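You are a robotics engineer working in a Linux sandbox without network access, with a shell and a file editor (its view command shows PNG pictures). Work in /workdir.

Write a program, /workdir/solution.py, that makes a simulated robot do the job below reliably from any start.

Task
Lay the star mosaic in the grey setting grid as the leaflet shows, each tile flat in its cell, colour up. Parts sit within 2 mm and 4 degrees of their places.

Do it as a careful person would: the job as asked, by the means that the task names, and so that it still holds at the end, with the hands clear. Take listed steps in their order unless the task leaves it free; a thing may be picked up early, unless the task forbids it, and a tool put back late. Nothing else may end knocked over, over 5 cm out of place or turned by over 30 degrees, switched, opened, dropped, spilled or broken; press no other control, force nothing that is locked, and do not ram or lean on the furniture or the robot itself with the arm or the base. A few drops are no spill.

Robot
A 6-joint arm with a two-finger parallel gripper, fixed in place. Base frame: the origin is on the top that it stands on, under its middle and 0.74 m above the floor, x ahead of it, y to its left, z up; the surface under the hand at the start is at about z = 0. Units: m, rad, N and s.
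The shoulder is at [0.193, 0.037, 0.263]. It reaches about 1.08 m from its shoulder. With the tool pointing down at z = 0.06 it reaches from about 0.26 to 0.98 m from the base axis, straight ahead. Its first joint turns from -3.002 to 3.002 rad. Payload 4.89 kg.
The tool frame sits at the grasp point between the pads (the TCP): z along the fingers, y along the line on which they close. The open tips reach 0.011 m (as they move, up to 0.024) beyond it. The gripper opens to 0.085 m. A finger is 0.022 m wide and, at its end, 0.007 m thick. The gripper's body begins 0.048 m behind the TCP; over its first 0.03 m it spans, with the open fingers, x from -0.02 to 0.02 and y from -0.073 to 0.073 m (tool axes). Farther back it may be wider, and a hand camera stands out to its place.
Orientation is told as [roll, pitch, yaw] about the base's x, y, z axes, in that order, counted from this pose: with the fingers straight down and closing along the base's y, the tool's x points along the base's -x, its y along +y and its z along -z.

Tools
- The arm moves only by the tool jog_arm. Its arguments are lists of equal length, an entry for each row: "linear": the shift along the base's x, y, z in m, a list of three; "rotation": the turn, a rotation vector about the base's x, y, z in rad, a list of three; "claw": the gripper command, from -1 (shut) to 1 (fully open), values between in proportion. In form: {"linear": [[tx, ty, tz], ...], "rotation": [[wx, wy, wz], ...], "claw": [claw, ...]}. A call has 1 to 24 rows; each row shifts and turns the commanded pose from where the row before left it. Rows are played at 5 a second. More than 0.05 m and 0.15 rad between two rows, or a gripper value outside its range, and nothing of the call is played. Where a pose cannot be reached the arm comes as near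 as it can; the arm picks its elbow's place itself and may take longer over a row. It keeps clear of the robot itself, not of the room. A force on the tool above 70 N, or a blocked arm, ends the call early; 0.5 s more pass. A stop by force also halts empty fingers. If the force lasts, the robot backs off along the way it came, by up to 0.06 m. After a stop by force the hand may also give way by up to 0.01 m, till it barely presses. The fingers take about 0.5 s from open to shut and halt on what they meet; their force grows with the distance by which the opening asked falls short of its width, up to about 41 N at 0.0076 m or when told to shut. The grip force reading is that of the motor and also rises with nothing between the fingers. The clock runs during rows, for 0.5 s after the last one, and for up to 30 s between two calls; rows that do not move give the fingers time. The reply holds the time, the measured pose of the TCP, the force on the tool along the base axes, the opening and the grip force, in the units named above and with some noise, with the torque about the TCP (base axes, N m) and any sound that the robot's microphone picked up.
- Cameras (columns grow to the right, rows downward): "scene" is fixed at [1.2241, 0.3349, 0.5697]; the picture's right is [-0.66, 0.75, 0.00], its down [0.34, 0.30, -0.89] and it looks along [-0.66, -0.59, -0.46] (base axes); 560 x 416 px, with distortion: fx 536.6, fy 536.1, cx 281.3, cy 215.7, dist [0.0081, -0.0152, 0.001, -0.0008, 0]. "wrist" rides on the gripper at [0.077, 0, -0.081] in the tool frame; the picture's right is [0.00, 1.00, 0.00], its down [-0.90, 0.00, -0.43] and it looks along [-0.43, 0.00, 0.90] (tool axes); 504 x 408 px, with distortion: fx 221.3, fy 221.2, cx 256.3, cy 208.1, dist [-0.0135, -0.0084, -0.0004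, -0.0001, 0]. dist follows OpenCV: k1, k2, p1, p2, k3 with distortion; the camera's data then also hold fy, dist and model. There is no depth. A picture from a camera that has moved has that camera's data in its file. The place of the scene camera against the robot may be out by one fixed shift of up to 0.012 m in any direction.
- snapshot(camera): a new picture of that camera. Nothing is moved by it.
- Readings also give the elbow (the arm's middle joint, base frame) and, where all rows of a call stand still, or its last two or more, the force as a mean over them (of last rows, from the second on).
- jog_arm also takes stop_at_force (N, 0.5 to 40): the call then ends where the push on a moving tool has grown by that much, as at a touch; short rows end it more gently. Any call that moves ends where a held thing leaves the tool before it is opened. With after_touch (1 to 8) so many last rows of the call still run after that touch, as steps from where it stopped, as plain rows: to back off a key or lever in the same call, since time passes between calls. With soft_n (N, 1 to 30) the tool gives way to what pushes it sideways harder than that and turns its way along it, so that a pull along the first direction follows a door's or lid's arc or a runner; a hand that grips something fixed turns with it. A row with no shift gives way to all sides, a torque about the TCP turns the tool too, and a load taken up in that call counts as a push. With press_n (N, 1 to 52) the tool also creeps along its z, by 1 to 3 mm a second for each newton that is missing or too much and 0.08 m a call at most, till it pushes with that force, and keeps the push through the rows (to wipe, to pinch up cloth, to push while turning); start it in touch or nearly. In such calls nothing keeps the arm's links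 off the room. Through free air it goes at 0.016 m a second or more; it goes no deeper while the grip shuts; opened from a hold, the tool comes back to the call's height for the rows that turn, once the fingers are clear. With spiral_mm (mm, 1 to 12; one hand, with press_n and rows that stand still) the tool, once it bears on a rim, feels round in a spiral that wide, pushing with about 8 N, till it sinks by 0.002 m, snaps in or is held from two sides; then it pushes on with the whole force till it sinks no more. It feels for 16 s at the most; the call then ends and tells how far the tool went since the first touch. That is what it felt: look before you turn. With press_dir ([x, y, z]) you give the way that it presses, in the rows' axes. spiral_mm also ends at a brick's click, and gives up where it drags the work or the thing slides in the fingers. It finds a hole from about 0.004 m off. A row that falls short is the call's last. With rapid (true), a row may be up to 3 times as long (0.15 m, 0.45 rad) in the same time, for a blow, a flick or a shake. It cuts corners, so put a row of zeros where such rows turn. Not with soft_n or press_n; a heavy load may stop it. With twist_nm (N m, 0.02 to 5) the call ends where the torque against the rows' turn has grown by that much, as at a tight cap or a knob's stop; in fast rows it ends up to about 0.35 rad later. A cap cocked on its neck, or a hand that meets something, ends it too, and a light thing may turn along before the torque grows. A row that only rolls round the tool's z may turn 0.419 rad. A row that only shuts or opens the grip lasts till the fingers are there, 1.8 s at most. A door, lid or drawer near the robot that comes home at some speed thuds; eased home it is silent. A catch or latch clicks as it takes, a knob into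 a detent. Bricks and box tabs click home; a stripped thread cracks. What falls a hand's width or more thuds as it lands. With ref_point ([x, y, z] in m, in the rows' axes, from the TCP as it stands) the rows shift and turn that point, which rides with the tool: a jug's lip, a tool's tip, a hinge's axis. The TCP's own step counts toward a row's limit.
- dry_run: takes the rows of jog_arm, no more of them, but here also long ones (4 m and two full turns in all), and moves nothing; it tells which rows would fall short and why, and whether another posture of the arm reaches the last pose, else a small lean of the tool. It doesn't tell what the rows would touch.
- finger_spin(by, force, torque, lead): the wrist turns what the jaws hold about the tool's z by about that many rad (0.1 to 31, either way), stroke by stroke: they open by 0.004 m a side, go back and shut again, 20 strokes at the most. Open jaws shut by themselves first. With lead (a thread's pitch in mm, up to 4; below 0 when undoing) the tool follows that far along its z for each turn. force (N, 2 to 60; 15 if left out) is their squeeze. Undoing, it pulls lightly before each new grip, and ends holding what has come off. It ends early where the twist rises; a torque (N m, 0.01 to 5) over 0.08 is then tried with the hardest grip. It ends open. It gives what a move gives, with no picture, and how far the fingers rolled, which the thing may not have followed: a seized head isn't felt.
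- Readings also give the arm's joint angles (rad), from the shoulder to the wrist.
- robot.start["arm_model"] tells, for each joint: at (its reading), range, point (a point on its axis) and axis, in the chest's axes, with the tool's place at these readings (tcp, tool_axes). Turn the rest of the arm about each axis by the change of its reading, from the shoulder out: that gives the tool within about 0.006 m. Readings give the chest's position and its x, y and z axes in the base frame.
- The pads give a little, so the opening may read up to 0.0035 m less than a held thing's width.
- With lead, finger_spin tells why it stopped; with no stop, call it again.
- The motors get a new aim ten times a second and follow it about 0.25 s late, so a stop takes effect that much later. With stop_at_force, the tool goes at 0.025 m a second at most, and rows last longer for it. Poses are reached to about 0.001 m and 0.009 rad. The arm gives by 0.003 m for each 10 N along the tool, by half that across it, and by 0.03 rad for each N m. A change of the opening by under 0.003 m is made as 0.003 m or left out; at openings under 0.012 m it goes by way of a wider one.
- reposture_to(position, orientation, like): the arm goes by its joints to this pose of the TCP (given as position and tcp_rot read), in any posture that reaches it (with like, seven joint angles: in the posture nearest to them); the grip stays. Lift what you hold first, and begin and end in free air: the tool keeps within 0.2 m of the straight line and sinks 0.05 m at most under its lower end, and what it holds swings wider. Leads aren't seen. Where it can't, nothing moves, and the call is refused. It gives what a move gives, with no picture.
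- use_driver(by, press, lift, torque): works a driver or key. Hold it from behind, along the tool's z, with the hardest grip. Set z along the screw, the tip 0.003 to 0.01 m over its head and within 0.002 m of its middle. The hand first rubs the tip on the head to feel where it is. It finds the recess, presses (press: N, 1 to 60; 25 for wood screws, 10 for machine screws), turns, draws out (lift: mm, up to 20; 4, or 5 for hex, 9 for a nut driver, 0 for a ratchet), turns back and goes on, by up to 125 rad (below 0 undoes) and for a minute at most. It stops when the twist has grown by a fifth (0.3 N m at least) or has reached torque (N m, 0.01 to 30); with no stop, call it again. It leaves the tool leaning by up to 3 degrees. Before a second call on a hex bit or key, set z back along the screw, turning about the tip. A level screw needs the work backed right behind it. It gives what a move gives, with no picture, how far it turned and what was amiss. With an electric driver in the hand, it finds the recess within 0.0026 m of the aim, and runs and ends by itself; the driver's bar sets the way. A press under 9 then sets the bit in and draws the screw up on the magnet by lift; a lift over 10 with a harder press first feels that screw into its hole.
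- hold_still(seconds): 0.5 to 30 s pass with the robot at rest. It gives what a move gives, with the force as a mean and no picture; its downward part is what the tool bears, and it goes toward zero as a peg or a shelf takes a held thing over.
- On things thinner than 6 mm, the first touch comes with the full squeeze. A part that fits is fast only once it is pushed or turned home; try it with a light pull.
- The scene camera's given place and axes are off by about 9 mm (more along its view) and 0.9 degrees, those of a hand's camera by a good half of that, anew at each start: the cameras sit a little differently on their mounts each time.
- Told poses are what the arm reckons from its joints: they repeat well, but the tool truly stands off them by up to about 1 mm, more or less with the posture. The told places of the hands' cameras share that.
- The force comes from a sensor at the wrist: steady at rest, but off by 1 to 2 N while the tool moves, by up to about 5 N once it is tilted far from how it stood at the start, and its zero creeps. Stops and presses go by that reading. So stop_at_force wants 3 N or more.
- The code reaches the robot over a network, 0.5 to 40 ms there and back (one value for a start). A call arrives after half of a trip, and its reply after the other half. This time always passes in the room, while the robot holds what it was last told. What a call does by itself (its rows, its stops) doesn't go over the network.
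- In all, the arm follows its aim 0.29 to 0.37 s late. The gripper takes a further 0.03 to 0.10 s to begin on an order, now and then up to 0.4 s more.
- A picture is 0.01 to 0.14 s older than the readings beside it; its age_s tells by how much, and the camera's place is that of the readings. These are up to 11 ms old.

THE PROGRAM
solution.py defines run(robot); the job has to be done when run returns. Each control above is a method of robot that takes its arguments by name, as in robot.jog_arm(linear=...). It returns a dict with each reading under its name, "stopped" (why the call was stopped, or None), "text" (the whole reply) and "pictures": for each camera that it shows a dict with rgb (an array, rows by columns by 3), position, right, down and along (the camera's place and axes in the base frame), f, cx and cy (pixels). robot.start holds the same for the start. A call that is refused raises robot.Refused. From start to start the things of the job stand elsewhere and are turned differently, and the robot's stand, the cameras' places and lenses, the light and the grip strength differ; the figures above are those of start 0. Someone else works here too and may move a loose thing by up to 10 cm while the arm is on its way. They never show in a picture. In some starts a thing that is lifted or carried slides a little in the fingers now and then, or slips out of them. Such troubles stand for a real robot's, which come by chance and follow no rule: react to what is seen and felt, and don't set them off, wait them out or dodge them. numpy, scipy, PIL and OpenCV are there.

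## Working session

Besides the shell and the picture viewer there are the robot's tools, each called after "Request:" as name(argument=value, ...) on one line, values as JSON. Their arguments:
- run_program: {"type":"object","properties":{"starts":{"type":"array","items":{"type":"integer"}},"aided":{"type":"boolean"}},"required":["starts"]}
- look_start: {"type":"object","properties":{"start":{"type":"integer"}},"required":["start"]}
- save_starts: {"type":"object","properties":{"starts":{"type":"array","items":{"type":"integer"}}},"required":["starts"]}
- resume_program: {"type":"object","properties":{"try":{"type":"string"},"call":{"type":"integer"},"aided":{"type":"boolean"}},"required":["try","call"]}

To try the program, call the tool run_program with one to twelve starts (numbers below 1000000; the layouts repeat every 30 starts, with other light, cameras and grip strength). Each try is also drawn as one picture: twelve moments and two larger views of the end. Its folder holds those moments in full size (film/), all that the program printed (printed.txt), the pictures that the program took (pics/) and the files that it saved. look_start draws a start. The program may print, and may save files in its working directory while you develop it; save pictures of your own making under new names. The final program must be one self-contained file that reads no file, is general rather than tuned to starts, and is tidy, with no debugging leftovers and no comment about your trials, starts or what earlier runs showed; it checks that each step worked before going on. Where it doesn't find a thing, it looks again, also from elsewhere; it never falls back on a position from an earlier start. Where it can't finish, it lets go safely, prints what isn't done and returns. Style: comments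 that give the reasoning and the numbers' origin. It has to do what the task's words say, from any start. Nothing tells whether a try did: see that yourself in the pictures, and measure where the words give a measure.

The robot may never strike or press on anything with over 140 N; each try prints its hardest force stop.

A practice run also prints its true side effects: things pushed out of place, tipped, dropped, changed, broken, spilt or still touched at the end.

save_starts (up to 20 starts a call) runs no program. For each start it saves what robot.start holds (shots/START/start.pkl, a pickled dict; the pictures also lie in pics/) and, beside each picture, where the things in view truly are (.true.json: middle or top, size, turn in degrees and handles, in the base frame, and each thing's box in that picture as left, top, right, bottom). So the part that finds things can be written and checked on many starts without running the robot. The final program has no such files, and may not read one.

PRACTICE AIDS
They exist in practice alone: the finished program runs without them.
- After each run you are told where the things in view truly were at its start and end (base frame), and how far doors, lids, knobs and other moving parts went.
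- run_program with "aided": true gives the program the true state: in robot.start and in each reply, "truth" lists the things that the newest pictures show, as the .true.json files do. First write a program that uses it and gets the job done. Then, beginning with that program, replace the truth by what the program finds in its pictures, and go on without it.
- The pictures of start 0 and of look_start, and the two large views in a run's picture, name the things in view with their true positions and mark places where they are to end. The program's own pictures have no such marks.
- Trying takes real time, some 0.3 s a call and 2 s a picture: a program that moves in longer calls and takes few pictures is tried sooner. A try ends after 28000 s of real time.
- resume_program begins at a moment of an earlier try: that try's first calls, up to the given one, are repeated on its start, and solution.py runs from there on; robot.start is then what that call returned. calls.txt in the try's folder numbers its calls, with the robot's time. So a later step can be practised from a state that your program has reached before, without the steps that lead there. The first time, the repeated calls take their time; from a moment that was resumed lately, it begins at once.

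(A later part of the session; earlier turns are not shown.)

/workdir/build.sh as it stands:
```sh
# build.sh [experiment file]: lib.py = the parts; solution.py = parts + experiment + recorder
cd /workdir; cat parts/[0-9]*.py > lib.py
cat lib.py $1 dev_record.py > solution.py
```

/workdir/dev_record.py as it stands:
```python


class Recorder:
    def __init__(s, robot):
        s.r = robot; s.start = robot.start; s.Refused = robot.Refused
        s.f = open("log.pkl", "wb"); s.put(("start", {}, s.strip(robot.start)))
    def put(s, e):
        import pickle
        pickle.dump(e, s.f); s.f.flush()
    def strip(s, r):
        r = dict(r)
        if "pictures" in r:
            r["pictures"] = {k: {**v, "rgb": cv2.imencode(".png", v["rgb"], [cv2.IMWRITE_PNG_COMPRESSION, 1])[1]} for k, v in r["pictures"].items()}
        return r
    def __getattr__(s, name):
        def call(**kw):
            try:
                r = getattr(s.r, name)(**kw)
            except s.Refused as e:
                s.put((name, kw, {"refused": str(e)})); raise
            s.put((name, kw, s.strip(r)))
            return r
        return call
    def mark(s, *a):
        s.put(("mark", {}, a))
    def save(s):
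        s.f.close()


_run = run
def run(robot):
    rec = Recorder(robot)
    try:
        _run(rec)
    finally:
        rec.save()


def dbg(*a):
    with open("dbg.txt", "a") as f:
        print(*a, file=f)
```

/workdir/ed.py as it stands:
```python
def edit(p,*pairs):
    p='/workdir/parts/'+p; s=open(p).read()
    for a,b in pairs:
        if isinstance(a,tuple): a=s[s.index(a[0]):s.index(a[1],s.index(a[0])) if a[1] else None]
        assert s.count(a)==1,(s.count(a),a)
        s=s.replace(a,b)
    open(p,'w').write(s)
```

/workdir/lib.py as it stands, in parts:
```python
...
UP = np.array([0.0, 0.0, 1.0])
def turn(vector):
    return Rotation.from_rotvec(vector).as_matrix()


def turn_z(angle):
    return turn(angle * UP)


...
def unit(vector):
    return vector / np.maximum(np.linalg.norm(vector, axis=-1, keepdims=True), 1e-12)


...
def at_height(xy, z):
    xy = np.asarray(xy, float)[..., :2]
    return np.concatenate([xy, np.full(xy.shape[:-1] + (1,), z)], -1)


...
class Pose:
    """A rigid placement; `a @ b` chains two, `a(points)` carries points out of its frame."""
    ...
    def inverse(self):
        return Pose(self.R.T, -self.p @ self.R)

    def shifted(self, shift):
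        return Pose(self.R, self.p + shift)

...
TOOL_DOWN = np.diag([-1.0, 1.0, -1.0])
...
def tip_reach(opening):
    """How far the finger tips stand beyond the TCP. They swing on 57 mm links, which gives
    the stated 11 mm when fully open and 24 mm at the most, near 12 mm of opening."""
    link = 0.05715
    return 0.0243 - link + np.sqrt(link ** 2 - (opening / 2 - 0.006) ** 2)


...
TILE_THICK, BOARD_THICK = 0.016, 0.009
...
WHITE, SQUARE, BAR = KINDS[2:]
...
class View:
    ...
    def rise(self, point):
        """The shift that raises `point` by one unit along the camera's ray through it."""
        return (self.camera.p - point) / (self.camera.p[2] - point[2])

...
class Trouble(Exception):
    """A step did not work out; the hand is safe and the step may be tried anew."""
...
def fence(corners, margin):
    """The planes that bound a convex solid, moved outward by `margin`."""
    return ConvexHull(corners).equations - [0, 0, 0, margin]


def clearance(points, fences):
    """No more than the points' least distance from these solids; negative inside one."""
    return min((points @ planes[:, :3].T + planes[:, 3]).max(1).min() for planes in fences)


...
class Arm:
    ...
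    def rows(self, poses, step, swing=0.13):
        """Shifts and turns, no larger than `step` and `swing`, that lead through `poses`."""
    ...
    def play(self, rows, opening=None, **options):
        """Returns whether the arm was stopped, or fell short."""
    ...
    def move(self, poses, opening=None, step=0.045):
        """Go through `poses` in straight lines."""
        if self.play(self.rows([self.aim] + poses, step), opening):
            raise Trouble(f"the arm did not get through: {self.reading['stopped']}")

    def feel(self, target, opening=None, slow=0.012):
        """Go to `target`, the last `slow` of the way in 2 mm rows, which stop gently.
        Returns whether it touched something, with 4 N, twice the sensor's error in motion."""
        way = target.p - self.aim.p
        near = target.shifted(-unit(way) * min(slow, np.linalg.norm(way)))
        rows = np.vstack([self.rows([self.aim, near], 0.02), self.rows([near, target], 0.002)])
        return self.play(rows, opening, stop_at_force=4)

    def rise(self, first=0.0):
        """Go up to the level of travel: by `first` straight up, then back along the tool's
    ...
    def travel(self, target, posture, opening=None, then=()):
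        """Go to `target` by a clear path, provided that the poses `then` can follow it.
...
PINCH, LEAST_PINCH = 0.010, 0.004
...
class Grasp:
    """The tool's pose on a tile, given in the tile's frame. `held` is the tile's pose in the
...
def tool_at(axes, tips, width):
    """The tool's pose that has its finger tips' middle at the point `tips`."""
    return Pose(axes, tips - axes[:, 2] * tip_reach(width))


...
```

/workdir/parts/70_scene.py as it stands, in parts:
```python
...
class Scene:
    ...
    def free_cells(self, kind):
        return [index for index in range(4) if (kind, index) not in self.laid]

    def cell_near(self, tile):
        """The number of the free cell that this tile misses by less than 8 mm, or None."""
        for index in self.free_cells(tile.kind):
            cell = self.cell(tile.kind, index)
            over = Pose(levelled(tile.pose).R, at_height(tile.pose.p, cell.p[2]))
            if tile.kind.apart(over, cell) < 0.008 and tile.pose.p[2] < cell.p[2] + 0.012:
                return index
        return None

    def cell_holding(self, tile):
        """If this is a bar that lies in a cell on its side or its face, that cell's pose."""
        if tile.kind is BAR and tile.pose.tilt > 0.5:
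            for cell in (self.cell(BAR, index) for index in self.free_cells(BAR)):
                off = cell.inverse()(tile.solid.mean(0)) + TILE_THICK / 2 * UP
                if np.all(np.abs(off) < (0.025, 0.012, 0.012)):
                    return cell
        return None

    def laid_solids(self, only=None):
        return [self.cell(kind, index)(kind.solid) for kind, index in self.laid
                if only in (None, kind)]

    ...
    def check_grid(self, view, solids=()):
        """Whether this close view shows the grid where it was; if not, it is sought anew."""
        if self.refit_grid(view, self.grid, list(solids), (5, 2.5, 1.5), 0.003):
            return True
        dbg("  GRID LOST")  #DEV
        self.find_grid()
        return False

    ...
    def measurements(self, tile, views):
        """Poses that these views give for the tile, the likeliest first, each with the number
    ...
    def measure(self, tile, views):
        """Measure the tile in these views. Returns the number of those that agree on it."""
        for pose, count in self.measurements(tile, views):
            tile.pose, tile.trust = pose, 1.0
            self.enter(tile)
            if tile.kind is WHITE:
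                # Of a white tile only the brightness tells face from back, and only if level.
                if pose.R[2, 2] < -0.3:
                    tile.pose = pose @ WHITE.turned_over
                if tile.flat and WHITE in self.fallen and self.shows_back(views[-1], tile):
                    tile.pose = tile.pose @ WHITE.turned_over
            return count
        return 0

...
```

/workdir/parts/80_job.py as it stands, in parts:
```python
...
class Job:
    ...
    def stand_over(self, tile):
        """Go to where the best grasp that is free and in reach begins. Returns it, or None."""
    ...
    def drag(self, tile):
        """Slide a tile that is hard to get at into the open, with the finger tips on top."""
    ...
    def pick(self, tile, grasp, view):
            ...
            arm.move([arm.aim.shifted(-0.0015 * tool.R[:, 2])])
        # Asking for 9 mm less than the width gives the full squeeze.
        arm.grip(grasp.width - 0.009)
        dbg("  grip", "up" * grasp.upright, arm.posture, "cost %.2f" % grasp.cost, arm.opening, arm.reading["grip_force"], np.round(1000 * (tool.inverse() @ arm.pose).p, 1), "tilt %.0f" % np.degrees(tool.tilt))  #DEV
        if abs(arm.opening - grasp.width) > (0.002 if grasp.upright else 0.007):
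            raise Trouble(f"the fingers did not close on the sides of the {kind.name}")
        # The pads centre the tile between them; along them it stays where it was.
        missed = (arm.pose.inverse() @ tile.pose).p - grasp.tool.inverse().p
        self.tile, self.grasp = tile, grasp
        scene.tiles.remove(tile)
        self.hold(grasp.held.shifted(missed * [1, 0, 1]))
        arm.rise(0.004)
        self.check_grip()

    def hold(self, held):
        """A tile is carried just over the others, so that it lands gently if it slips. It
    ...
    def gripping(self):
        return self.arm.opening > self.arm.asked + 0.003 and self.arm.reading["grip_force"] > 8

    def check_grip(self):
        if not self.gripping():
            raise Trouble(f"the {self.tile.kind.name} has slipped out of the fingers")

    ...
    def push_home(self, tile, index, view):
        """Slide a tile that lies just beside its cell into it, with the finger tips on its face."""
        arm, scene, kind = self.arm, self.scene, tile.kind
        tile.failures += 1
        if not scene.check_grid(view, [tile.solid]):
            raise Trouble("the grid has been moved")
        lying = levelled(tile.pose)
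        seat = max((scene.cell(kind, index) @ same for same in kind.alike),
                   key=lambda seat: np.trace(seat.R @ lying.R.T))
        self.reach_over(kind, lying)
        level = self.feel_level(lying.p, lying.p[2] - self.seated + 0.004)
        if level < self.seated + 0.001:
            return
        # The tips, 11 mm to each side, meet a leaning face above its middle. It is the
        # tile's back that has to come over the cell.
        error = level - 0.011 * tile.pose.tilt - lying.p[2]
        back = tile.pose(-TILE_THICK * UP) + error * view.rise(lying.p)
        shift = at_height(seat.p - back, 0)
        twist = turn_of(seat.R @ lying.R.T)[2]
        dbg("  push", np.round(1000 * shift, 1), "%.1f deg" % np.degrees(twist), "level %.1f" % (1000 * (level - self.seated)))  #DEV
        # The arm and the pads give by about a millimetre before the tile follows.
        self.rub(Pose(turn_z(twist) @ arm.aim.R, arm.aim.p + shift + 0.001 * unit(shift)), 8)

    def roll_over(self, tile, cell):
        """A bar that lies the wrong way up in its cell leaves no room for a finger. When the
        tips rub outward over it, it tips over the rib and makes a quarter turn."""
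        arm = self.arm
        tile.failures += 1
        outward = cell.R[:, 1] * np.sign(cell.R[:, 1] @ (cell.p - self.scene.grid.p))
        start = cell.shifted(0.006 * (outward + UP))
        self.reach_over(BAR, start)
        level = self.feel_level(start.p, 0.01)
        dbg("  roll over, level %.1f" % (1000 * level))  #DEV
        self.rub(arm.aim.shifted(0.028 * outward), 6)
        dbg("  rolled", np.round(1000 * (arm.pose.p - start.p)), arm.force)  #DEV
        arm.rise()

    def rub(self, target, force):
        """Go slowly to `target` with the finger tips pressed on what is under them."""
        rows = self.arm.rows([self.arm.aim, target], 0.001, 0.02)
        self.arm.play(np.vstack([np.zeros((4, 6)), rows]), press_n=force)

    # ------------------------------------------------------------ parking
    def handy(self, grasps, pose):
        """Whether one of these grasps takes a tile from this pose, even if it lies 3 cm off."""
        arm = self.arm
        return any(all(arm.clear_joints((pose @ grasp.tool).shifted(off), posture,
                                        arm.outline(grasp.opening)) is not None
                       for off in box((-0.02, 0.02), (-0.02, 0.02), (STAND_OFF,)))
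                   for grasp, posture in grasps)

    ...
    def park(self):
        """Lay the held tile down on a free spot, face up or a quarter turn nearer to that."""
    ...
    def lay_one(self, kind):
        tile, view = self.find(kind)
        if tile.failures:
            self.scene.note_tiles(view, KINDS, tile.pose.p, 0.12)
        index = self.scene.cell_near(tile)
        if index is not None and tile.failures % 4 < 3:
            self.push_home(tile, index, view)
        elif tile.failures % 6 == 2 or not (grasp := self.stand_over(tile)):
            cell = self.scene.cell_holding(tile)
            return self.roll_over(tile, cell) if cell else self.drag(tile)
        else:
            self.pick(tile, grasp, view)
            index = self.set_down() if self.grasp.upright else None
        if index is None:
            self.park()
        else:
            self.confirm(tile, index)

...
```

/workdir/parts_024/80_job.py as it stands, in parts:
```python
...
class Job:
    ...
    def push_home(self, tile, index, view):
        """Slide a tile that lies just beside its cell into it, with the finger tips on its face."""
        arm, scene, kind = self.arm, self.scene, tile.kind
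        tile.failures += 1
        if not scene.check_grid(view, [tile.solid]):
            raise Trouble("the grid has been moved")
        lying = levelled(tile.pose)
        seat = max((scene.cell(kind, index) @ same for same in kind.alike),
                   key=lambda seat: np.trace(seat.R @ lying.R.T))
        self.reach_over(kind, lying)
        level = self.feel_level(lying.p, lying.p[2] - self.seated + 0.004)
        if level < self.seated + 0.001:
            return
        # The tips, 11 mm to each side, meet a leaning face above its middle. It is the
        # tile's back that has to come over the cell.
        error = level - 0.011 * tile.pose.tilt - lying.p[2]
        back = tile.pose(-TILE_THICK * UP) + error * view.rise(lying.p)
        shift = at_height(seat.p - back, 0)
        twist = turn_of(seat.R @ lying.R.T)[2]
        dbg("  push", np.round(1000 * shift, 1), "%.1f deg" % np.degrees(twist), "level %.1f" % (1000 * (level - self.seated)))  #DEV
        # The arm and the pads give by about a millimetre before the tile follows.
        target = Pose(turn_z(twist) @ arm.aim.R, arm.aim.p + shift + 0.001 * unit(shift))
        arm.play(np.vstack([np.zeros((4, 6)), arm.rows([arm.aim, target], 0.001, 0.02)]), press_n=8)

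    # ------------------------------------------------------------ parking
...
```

View /workdir/v/a.png

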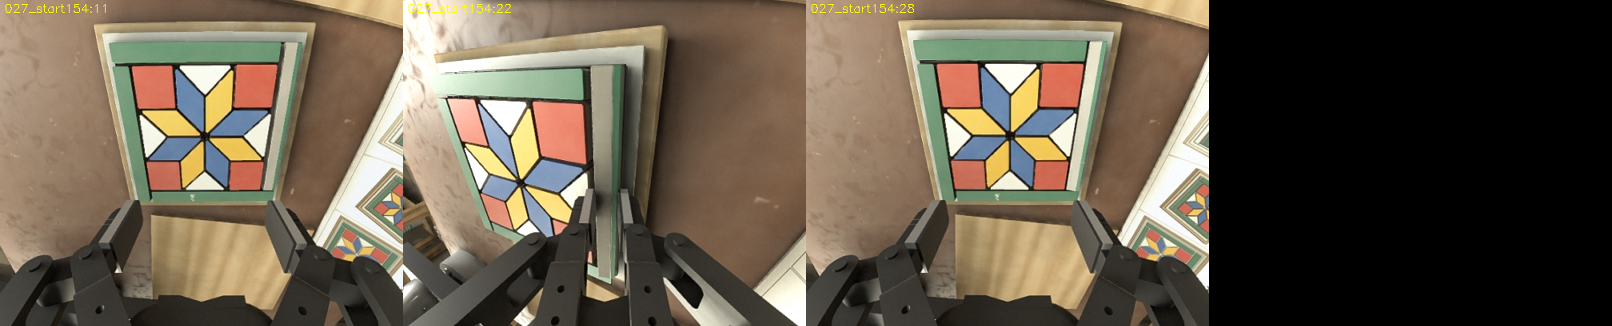

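```bash
cd /workdir; cat ed.py; cat > /tmp/e.py <<'EOF'
from ed import edit
edit('80_job.py',
(("    def roll_over(self, tile, cell):", "    # ------------------------------------------------------------ parking"),
'''    def take_out(self, tile, cell, view):
        """A bar on its side in its cell stands 2 mm over its neighbours, too little for the
        pads. But if the hand leans outward, the inner finger's edge dips into the joint."""
        arm, scene, lean = self.arm, self.scene, 0.4
        tile.failures += 1
        if not scene.check_grid(view, [tile.solid]):
            raise Trouble("the grid has been moved")
        outward = cell.R[:, 1] * np.sign(cell.R[:, 1] @ (cell.p - scene.grid.p))
        # That finger's end rests on the neighbours' edge, 13.5 mm from the middle of the tips.
        tips = at_height(cell.p + 0.0015 * outward, self.seated - 0.0135 * np.tan(lean))
        for posture, grip in itertools.product((arm.posture, -arm.posture), BAR.grips):
            axes = turn(lean * np.cross(UP, outward)) @ (cell @ grip.frame).R @ TOOL_DOWN
            tool = tool_at(axes, tips + 0.002 * axes[:, 2], TILE_THICK)
            if arm.travel(tool.shifted(-0.04 * axes[:, 2]), posture, TILE_THICK + 0.01, [tool]):
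                break
        else:
            return self.drag(tile)
        arm.feel(tool)
        # The pads pull the bar flush, for which there is no room in the cell. So the squeeze
        # stays light till it is out.
        arm.grip(TILE_THICK - 0.0015)
        dbg("  take out", arm.opening, arm.reading["grip_force"], arm.force)  #DEV
        arm.move([arm.aim.shifted(-0.012 * axes[:, 2])], step=0.002)
        arm.grip(TILE_THICK - 0.009)
        dbg("  taken", arm.opening, arm.reading["grip_force"], arm.force)  #DEV
        if not self.gripping():
            raise Trouble("the bar has stayed in its cell")
        face = np.array([0, np.sign(tile.pose.R[:, 2] @ axes[:, 1]), 0])
        flush = np.column_stack([(1, 0, 0), np.cross(face, (1, 0, 0)), face])
        held = Pose(flush, (tip_reach(TILE_THICK) + LEAST_PINCH) * UP + TILE_THICK / 2 * face)
        self.take(tile, Grasp(held.inverse(), held.inverse(), TILE_THICK, cost=1), held)
        self.park()

'''),
('''        self.rub(Pose(turn_z(twist) @ arm.aim.R, arm.aim.p + shift + 0.001 * unit(shift)), 8)
''','''        target = Pose(turn_z(twist) @ arm.aim.R, arm.aim.p + shift + 0.001 * unit(shift))
        arm.play(np.vstack([np.zeros((4, 6)), arm.rows([arm.aim, target], 0.001, 0.02)]), press_n=8)
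'''),
('''        self.tile, self.grasp = tile, grasp
        scene.tiles.remove(tile)
        self.hold(grasp.held.shifted(missed * [1, 0, 1]))
        arm.rise(0.004)
        self.check_grip()
''','''        self.take(tile, grasp, grasp.held.shifted(missed * [1, 0, 1]))

    def take(self, tile, grasp, held):
        """Lift the tile that the fingers have closed on."""
        self.tile, self.grasp = tile, grasp
        self.scene.tiles.remove(tile)
        self.hold(held)
        self.arm.rise(0.004)
        self.check_grip()
'''),
('''        elif tile.failures % 6 == 2 or not (grasp := self.stand_over(tile)):
            cell = self.scene.cell_holding(tile)
            return self.roll_over(tile, cell) if cell else self.drag(tile)
''','''        elif tile.failures % 6 == 2 or not (grasp := self.stand_over(tile)):
            cell = self.scene.cell_holding(tile)
            return self.take_out(tile, cell, view) if cell else self.drag(tile)
'''))
edit('70_scene.py',
('''        """If this is a bar that lies in a cell on its side or its face, that cell's pose."""
        if tile.kind is BAR and tile.pose.tilt > 0.5:''','''        """If this is a bar that lies in a cell on its side, that cell's pose."""
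        if tile.kind is BAR and tile.pose.tilt > 0.5:'''),
('''        for pose, count in self.measurements(tile, views):
            tile.pose, tile.trust = pose, 1.0
''','''        laid = [fence(solid, 0) for solid in self.base + self.laid_solids()]
        for pose, count in self.measurements(tile, views):
            if clearance(pose(tile.kind.solid).mean(0)[None], laid[2:] or laid[:1]) < 0:
                continue        # a laid tile has been taken for it
            tile.pose, tile.trust = pose, 1.0
'''))
EOF
python /tmp/e.py; grep -n "def take_out" -A6 parts/80_job.py | head -5; grep -n "parking$" parts/80_job.py; grep -n "rub" parts/*.py
```

```text
def edit(p,*pairs):
    p='/workdir/parts/'+p; s=open(p).read()
    for a,b in pairs:
        if isinstance(a,tuple): a=s[s.index(a[0]):s.index(a[1],s.index(a[0])) if a[1] else None]
        assert s.count(a)==1,(s.count(a),a)
        s=s.replace(a,b)
    open(p,'w').write(s)
380:    def take_out(self, tile, cell, view):
381-        """A bar on its side in its cell stands 2 mm over its neighbours, too little for the
382-        pads. But if the hand leans outward, the inner finger's edge dips into the joint."""
383-        arm, scene, lean = self.arm, self.scene, 0.4
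384-        tile.failures += 1
413:    # ------------------------------------------------------------ parking
```

```bash
cd /workdir; cat > /tmp/e.py <<'EOF'
from ed import edit
edit('70_scene.py',
('''        laid = [fence(solid, 0) for solid in self.base + self.laid_solids()]
        for pose, count in self.measurements(tile, views):
            if clearance(pose(tile.kind.solid).mean(0)[None], laid[2:] or laid[:1]) < 0:
                continue        # a laid tile has been taken for it
''','''        for pose, count in self.measurements(tile, views):
            middle = pose(tile.kind.solid).mean(0, keepdims=True)
            if any(clearance(middle, [fence(solid, 0)]) < 0 for solid in self.laid_solids()):
                continue        # a laid tile has been taken for it
'''),
('''        """The number of the free cell that this tile misses by less than 8 mm, or None."""
        for index in self.free_cells(tile.kind):
''','''        """The number of the free cell that this tile, face up, misses by less than 8 mm, or None."""
        for index in self.free_cells(tile.kind) if tile.pose.R[2, 2] > 0.7 else ():
'''))
edit('80_job.py',
('''        face = np.array([0, np.sign(tile.pose.R[:, 2] @ axes[:, 1]), 0])
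''','''        # Its face is against one of the pads, and its middle is 4 mm beyond the tips.
        face = np.array([0, np.sign(tile.pose.R[:, 2] @ axes[:, 1]), 0])
'''),
('(tip_reach(TILE_THICK) + LEAST_PINCH) * UP','(tip_reach(TILE_THICK) + 0.004) * UP'))
EOF
python /tmp/e.py; sh build.sh res154.py
```

```text
(no output)
```

Request:
resume_program(try="023_start154", call=844)

```text
start 154: the program ran to its end; ended at 1466 s after 59 calls; force stops 0; side effects: none; picture: runs/028_start154/film.png
truly, at the start (base frame, m): mosaic setting grid middle [0.454, -0.256, 0.014], turned 97.0 degrees; diamond tile middle [0.646, -0.325, 0.017], turned -178.0 degrees; diamond tile middle [0.71, -0.43, 0.017], turned 177.0 degrees; diamond tile middle [0.77, -0.173, 0.014], turned -66.0 degrees; diamond tile middle [0.838, -0.43, 0.017], turned 179.0 degrees; diamond tile middle [0.646, -0.43, 0.017], turned -178.0 degrees; diamond tile middle [0.71, -0.325, 0.017], turned 177.0 degrees; diamond tile middle [0.774, -0.43, 0.017], turned -179.0 degrees; diamond tile middle [0.838, -0.325, 0.017], turned 179.0 degrees; triangle tile middle [0.651, -0.224, 0.017], turned -178.0 degrees; triangle tile middle [0.636, -0.148, 0.008], turned -83.0 degrees; triangle tile middle [0.887, -0.483, 0.013], turned 0.0 degrees; triangle tile middle [0.742, -0.232, 0.017], turned 88.0 degrees; square tile middle [0.13, -0.245, 0.017], turned 171.0 degrees; square tile middle [0.004, -0.302, 0.013], turned 160.0 degrees; square tile middle [0.005, -0.373, 0.013], turned 102.0 degrees
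truly, at the end (base frame, m): mosaic setting grid middle [0.454, -0.256, 0.014], turned 97.0 degrees; diamond tile middle [0.433, -0.22, 0.032], turned -150.0 degrees; diamond tile middle [0.475, -0.294, 0.032], turned -151.0 degrees; diamond tile middle [0.492, -0.235, 0.032], turned -60.0 degrees; diamond tile middle [0.418, -0.277, 0.032], turned 120.0 degrees; diamond tile middle [0.495, -0.267, 0.032], turned -105.0 degrees; diamond tile middle [0.443, -0.298, 0.032], turned 165.0 degrees; diamond tile middle [0.413, -0.245, 0.032], turned 75.0 degrees; diamond tile middle [0.466, -0.215, 0.032], turned 165.0 degrees; triangle tile middle [0.517, -0.249, 0.032], turned 7.0 degrees; triangle tile middle [0.446, -0.194, 0.032], turned 97.0 degrees; triangle tile middle [0.462, -0.318, 0.032], turned -83.0 degrees; triangle tile middle [0.392, -0.264, 0.032], turned -173.0 degrees; square tile middle [0.502, -0.194, 0.032], turned -172.0 degrees; square tile middle [0.393, -0.208, 0.032], turned 97.0 degrees; square tile middle [0.517, -0.304, 0.032], turned -173.0 degrees
The mosaic is laid.
```

```bash
cd /workdir; grep -v '^   note\|inspect' runs/028_start154/dbg.txt | head -80
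```

```text
board 0.88 [ 0.157 -0.334]
board 0.81 [ 0.739 -0.332]
green bar at [ 0.457 -0.356  0.035] t=1367 f0 1.00
   follow 0.00 0 tilt 88
   score 0.45
   body 0.58 n1 tilt 90 low 25 | settled 0.00 n0 0.45
   follow 0.69 1 tilt 72
   try 0.84 0.62 2 tilt 0 low 6.9
   body 0.56 n2 tilt 90 low 27 | settled 0.68 n1 0.16
  take out 0.0175 19.1 [-0.5  1.2  5.1]
  taken 0.0164 16.2 [-0.3  0.  -1.9]
  park [ 0.649 -0.282  0.018] True 6.3 tilt 50 face 40 R
green bar at [ 0.661 -0.28   0.022] t=1426 f0 1.00
   try 0.99 0.94 1 tilt 0 low 8.9
  felt 0.1 top 24.9 fit 0.94
  grip up 1 cost 0.00 0.0178 18.8 [-0.2  0.  -0.2] tilt 0
  held 0.62 [-0.48 -0.4  -0.01] -0.6 loose 0.81 [ 0.1 -0.1  1.1] [0.  0.2 0. ]
  cell 3 [ 0.17 -0.35 -0.22]
  stop True [-0.15 -0.85  8.83] -2.3
  SEAT -0.2 
  SEAT -0.2 
```

```bash
cd /workdir; sh build.sh; cp -r parts parts_029; python -c "import solution"
```

```text
(no output)
```

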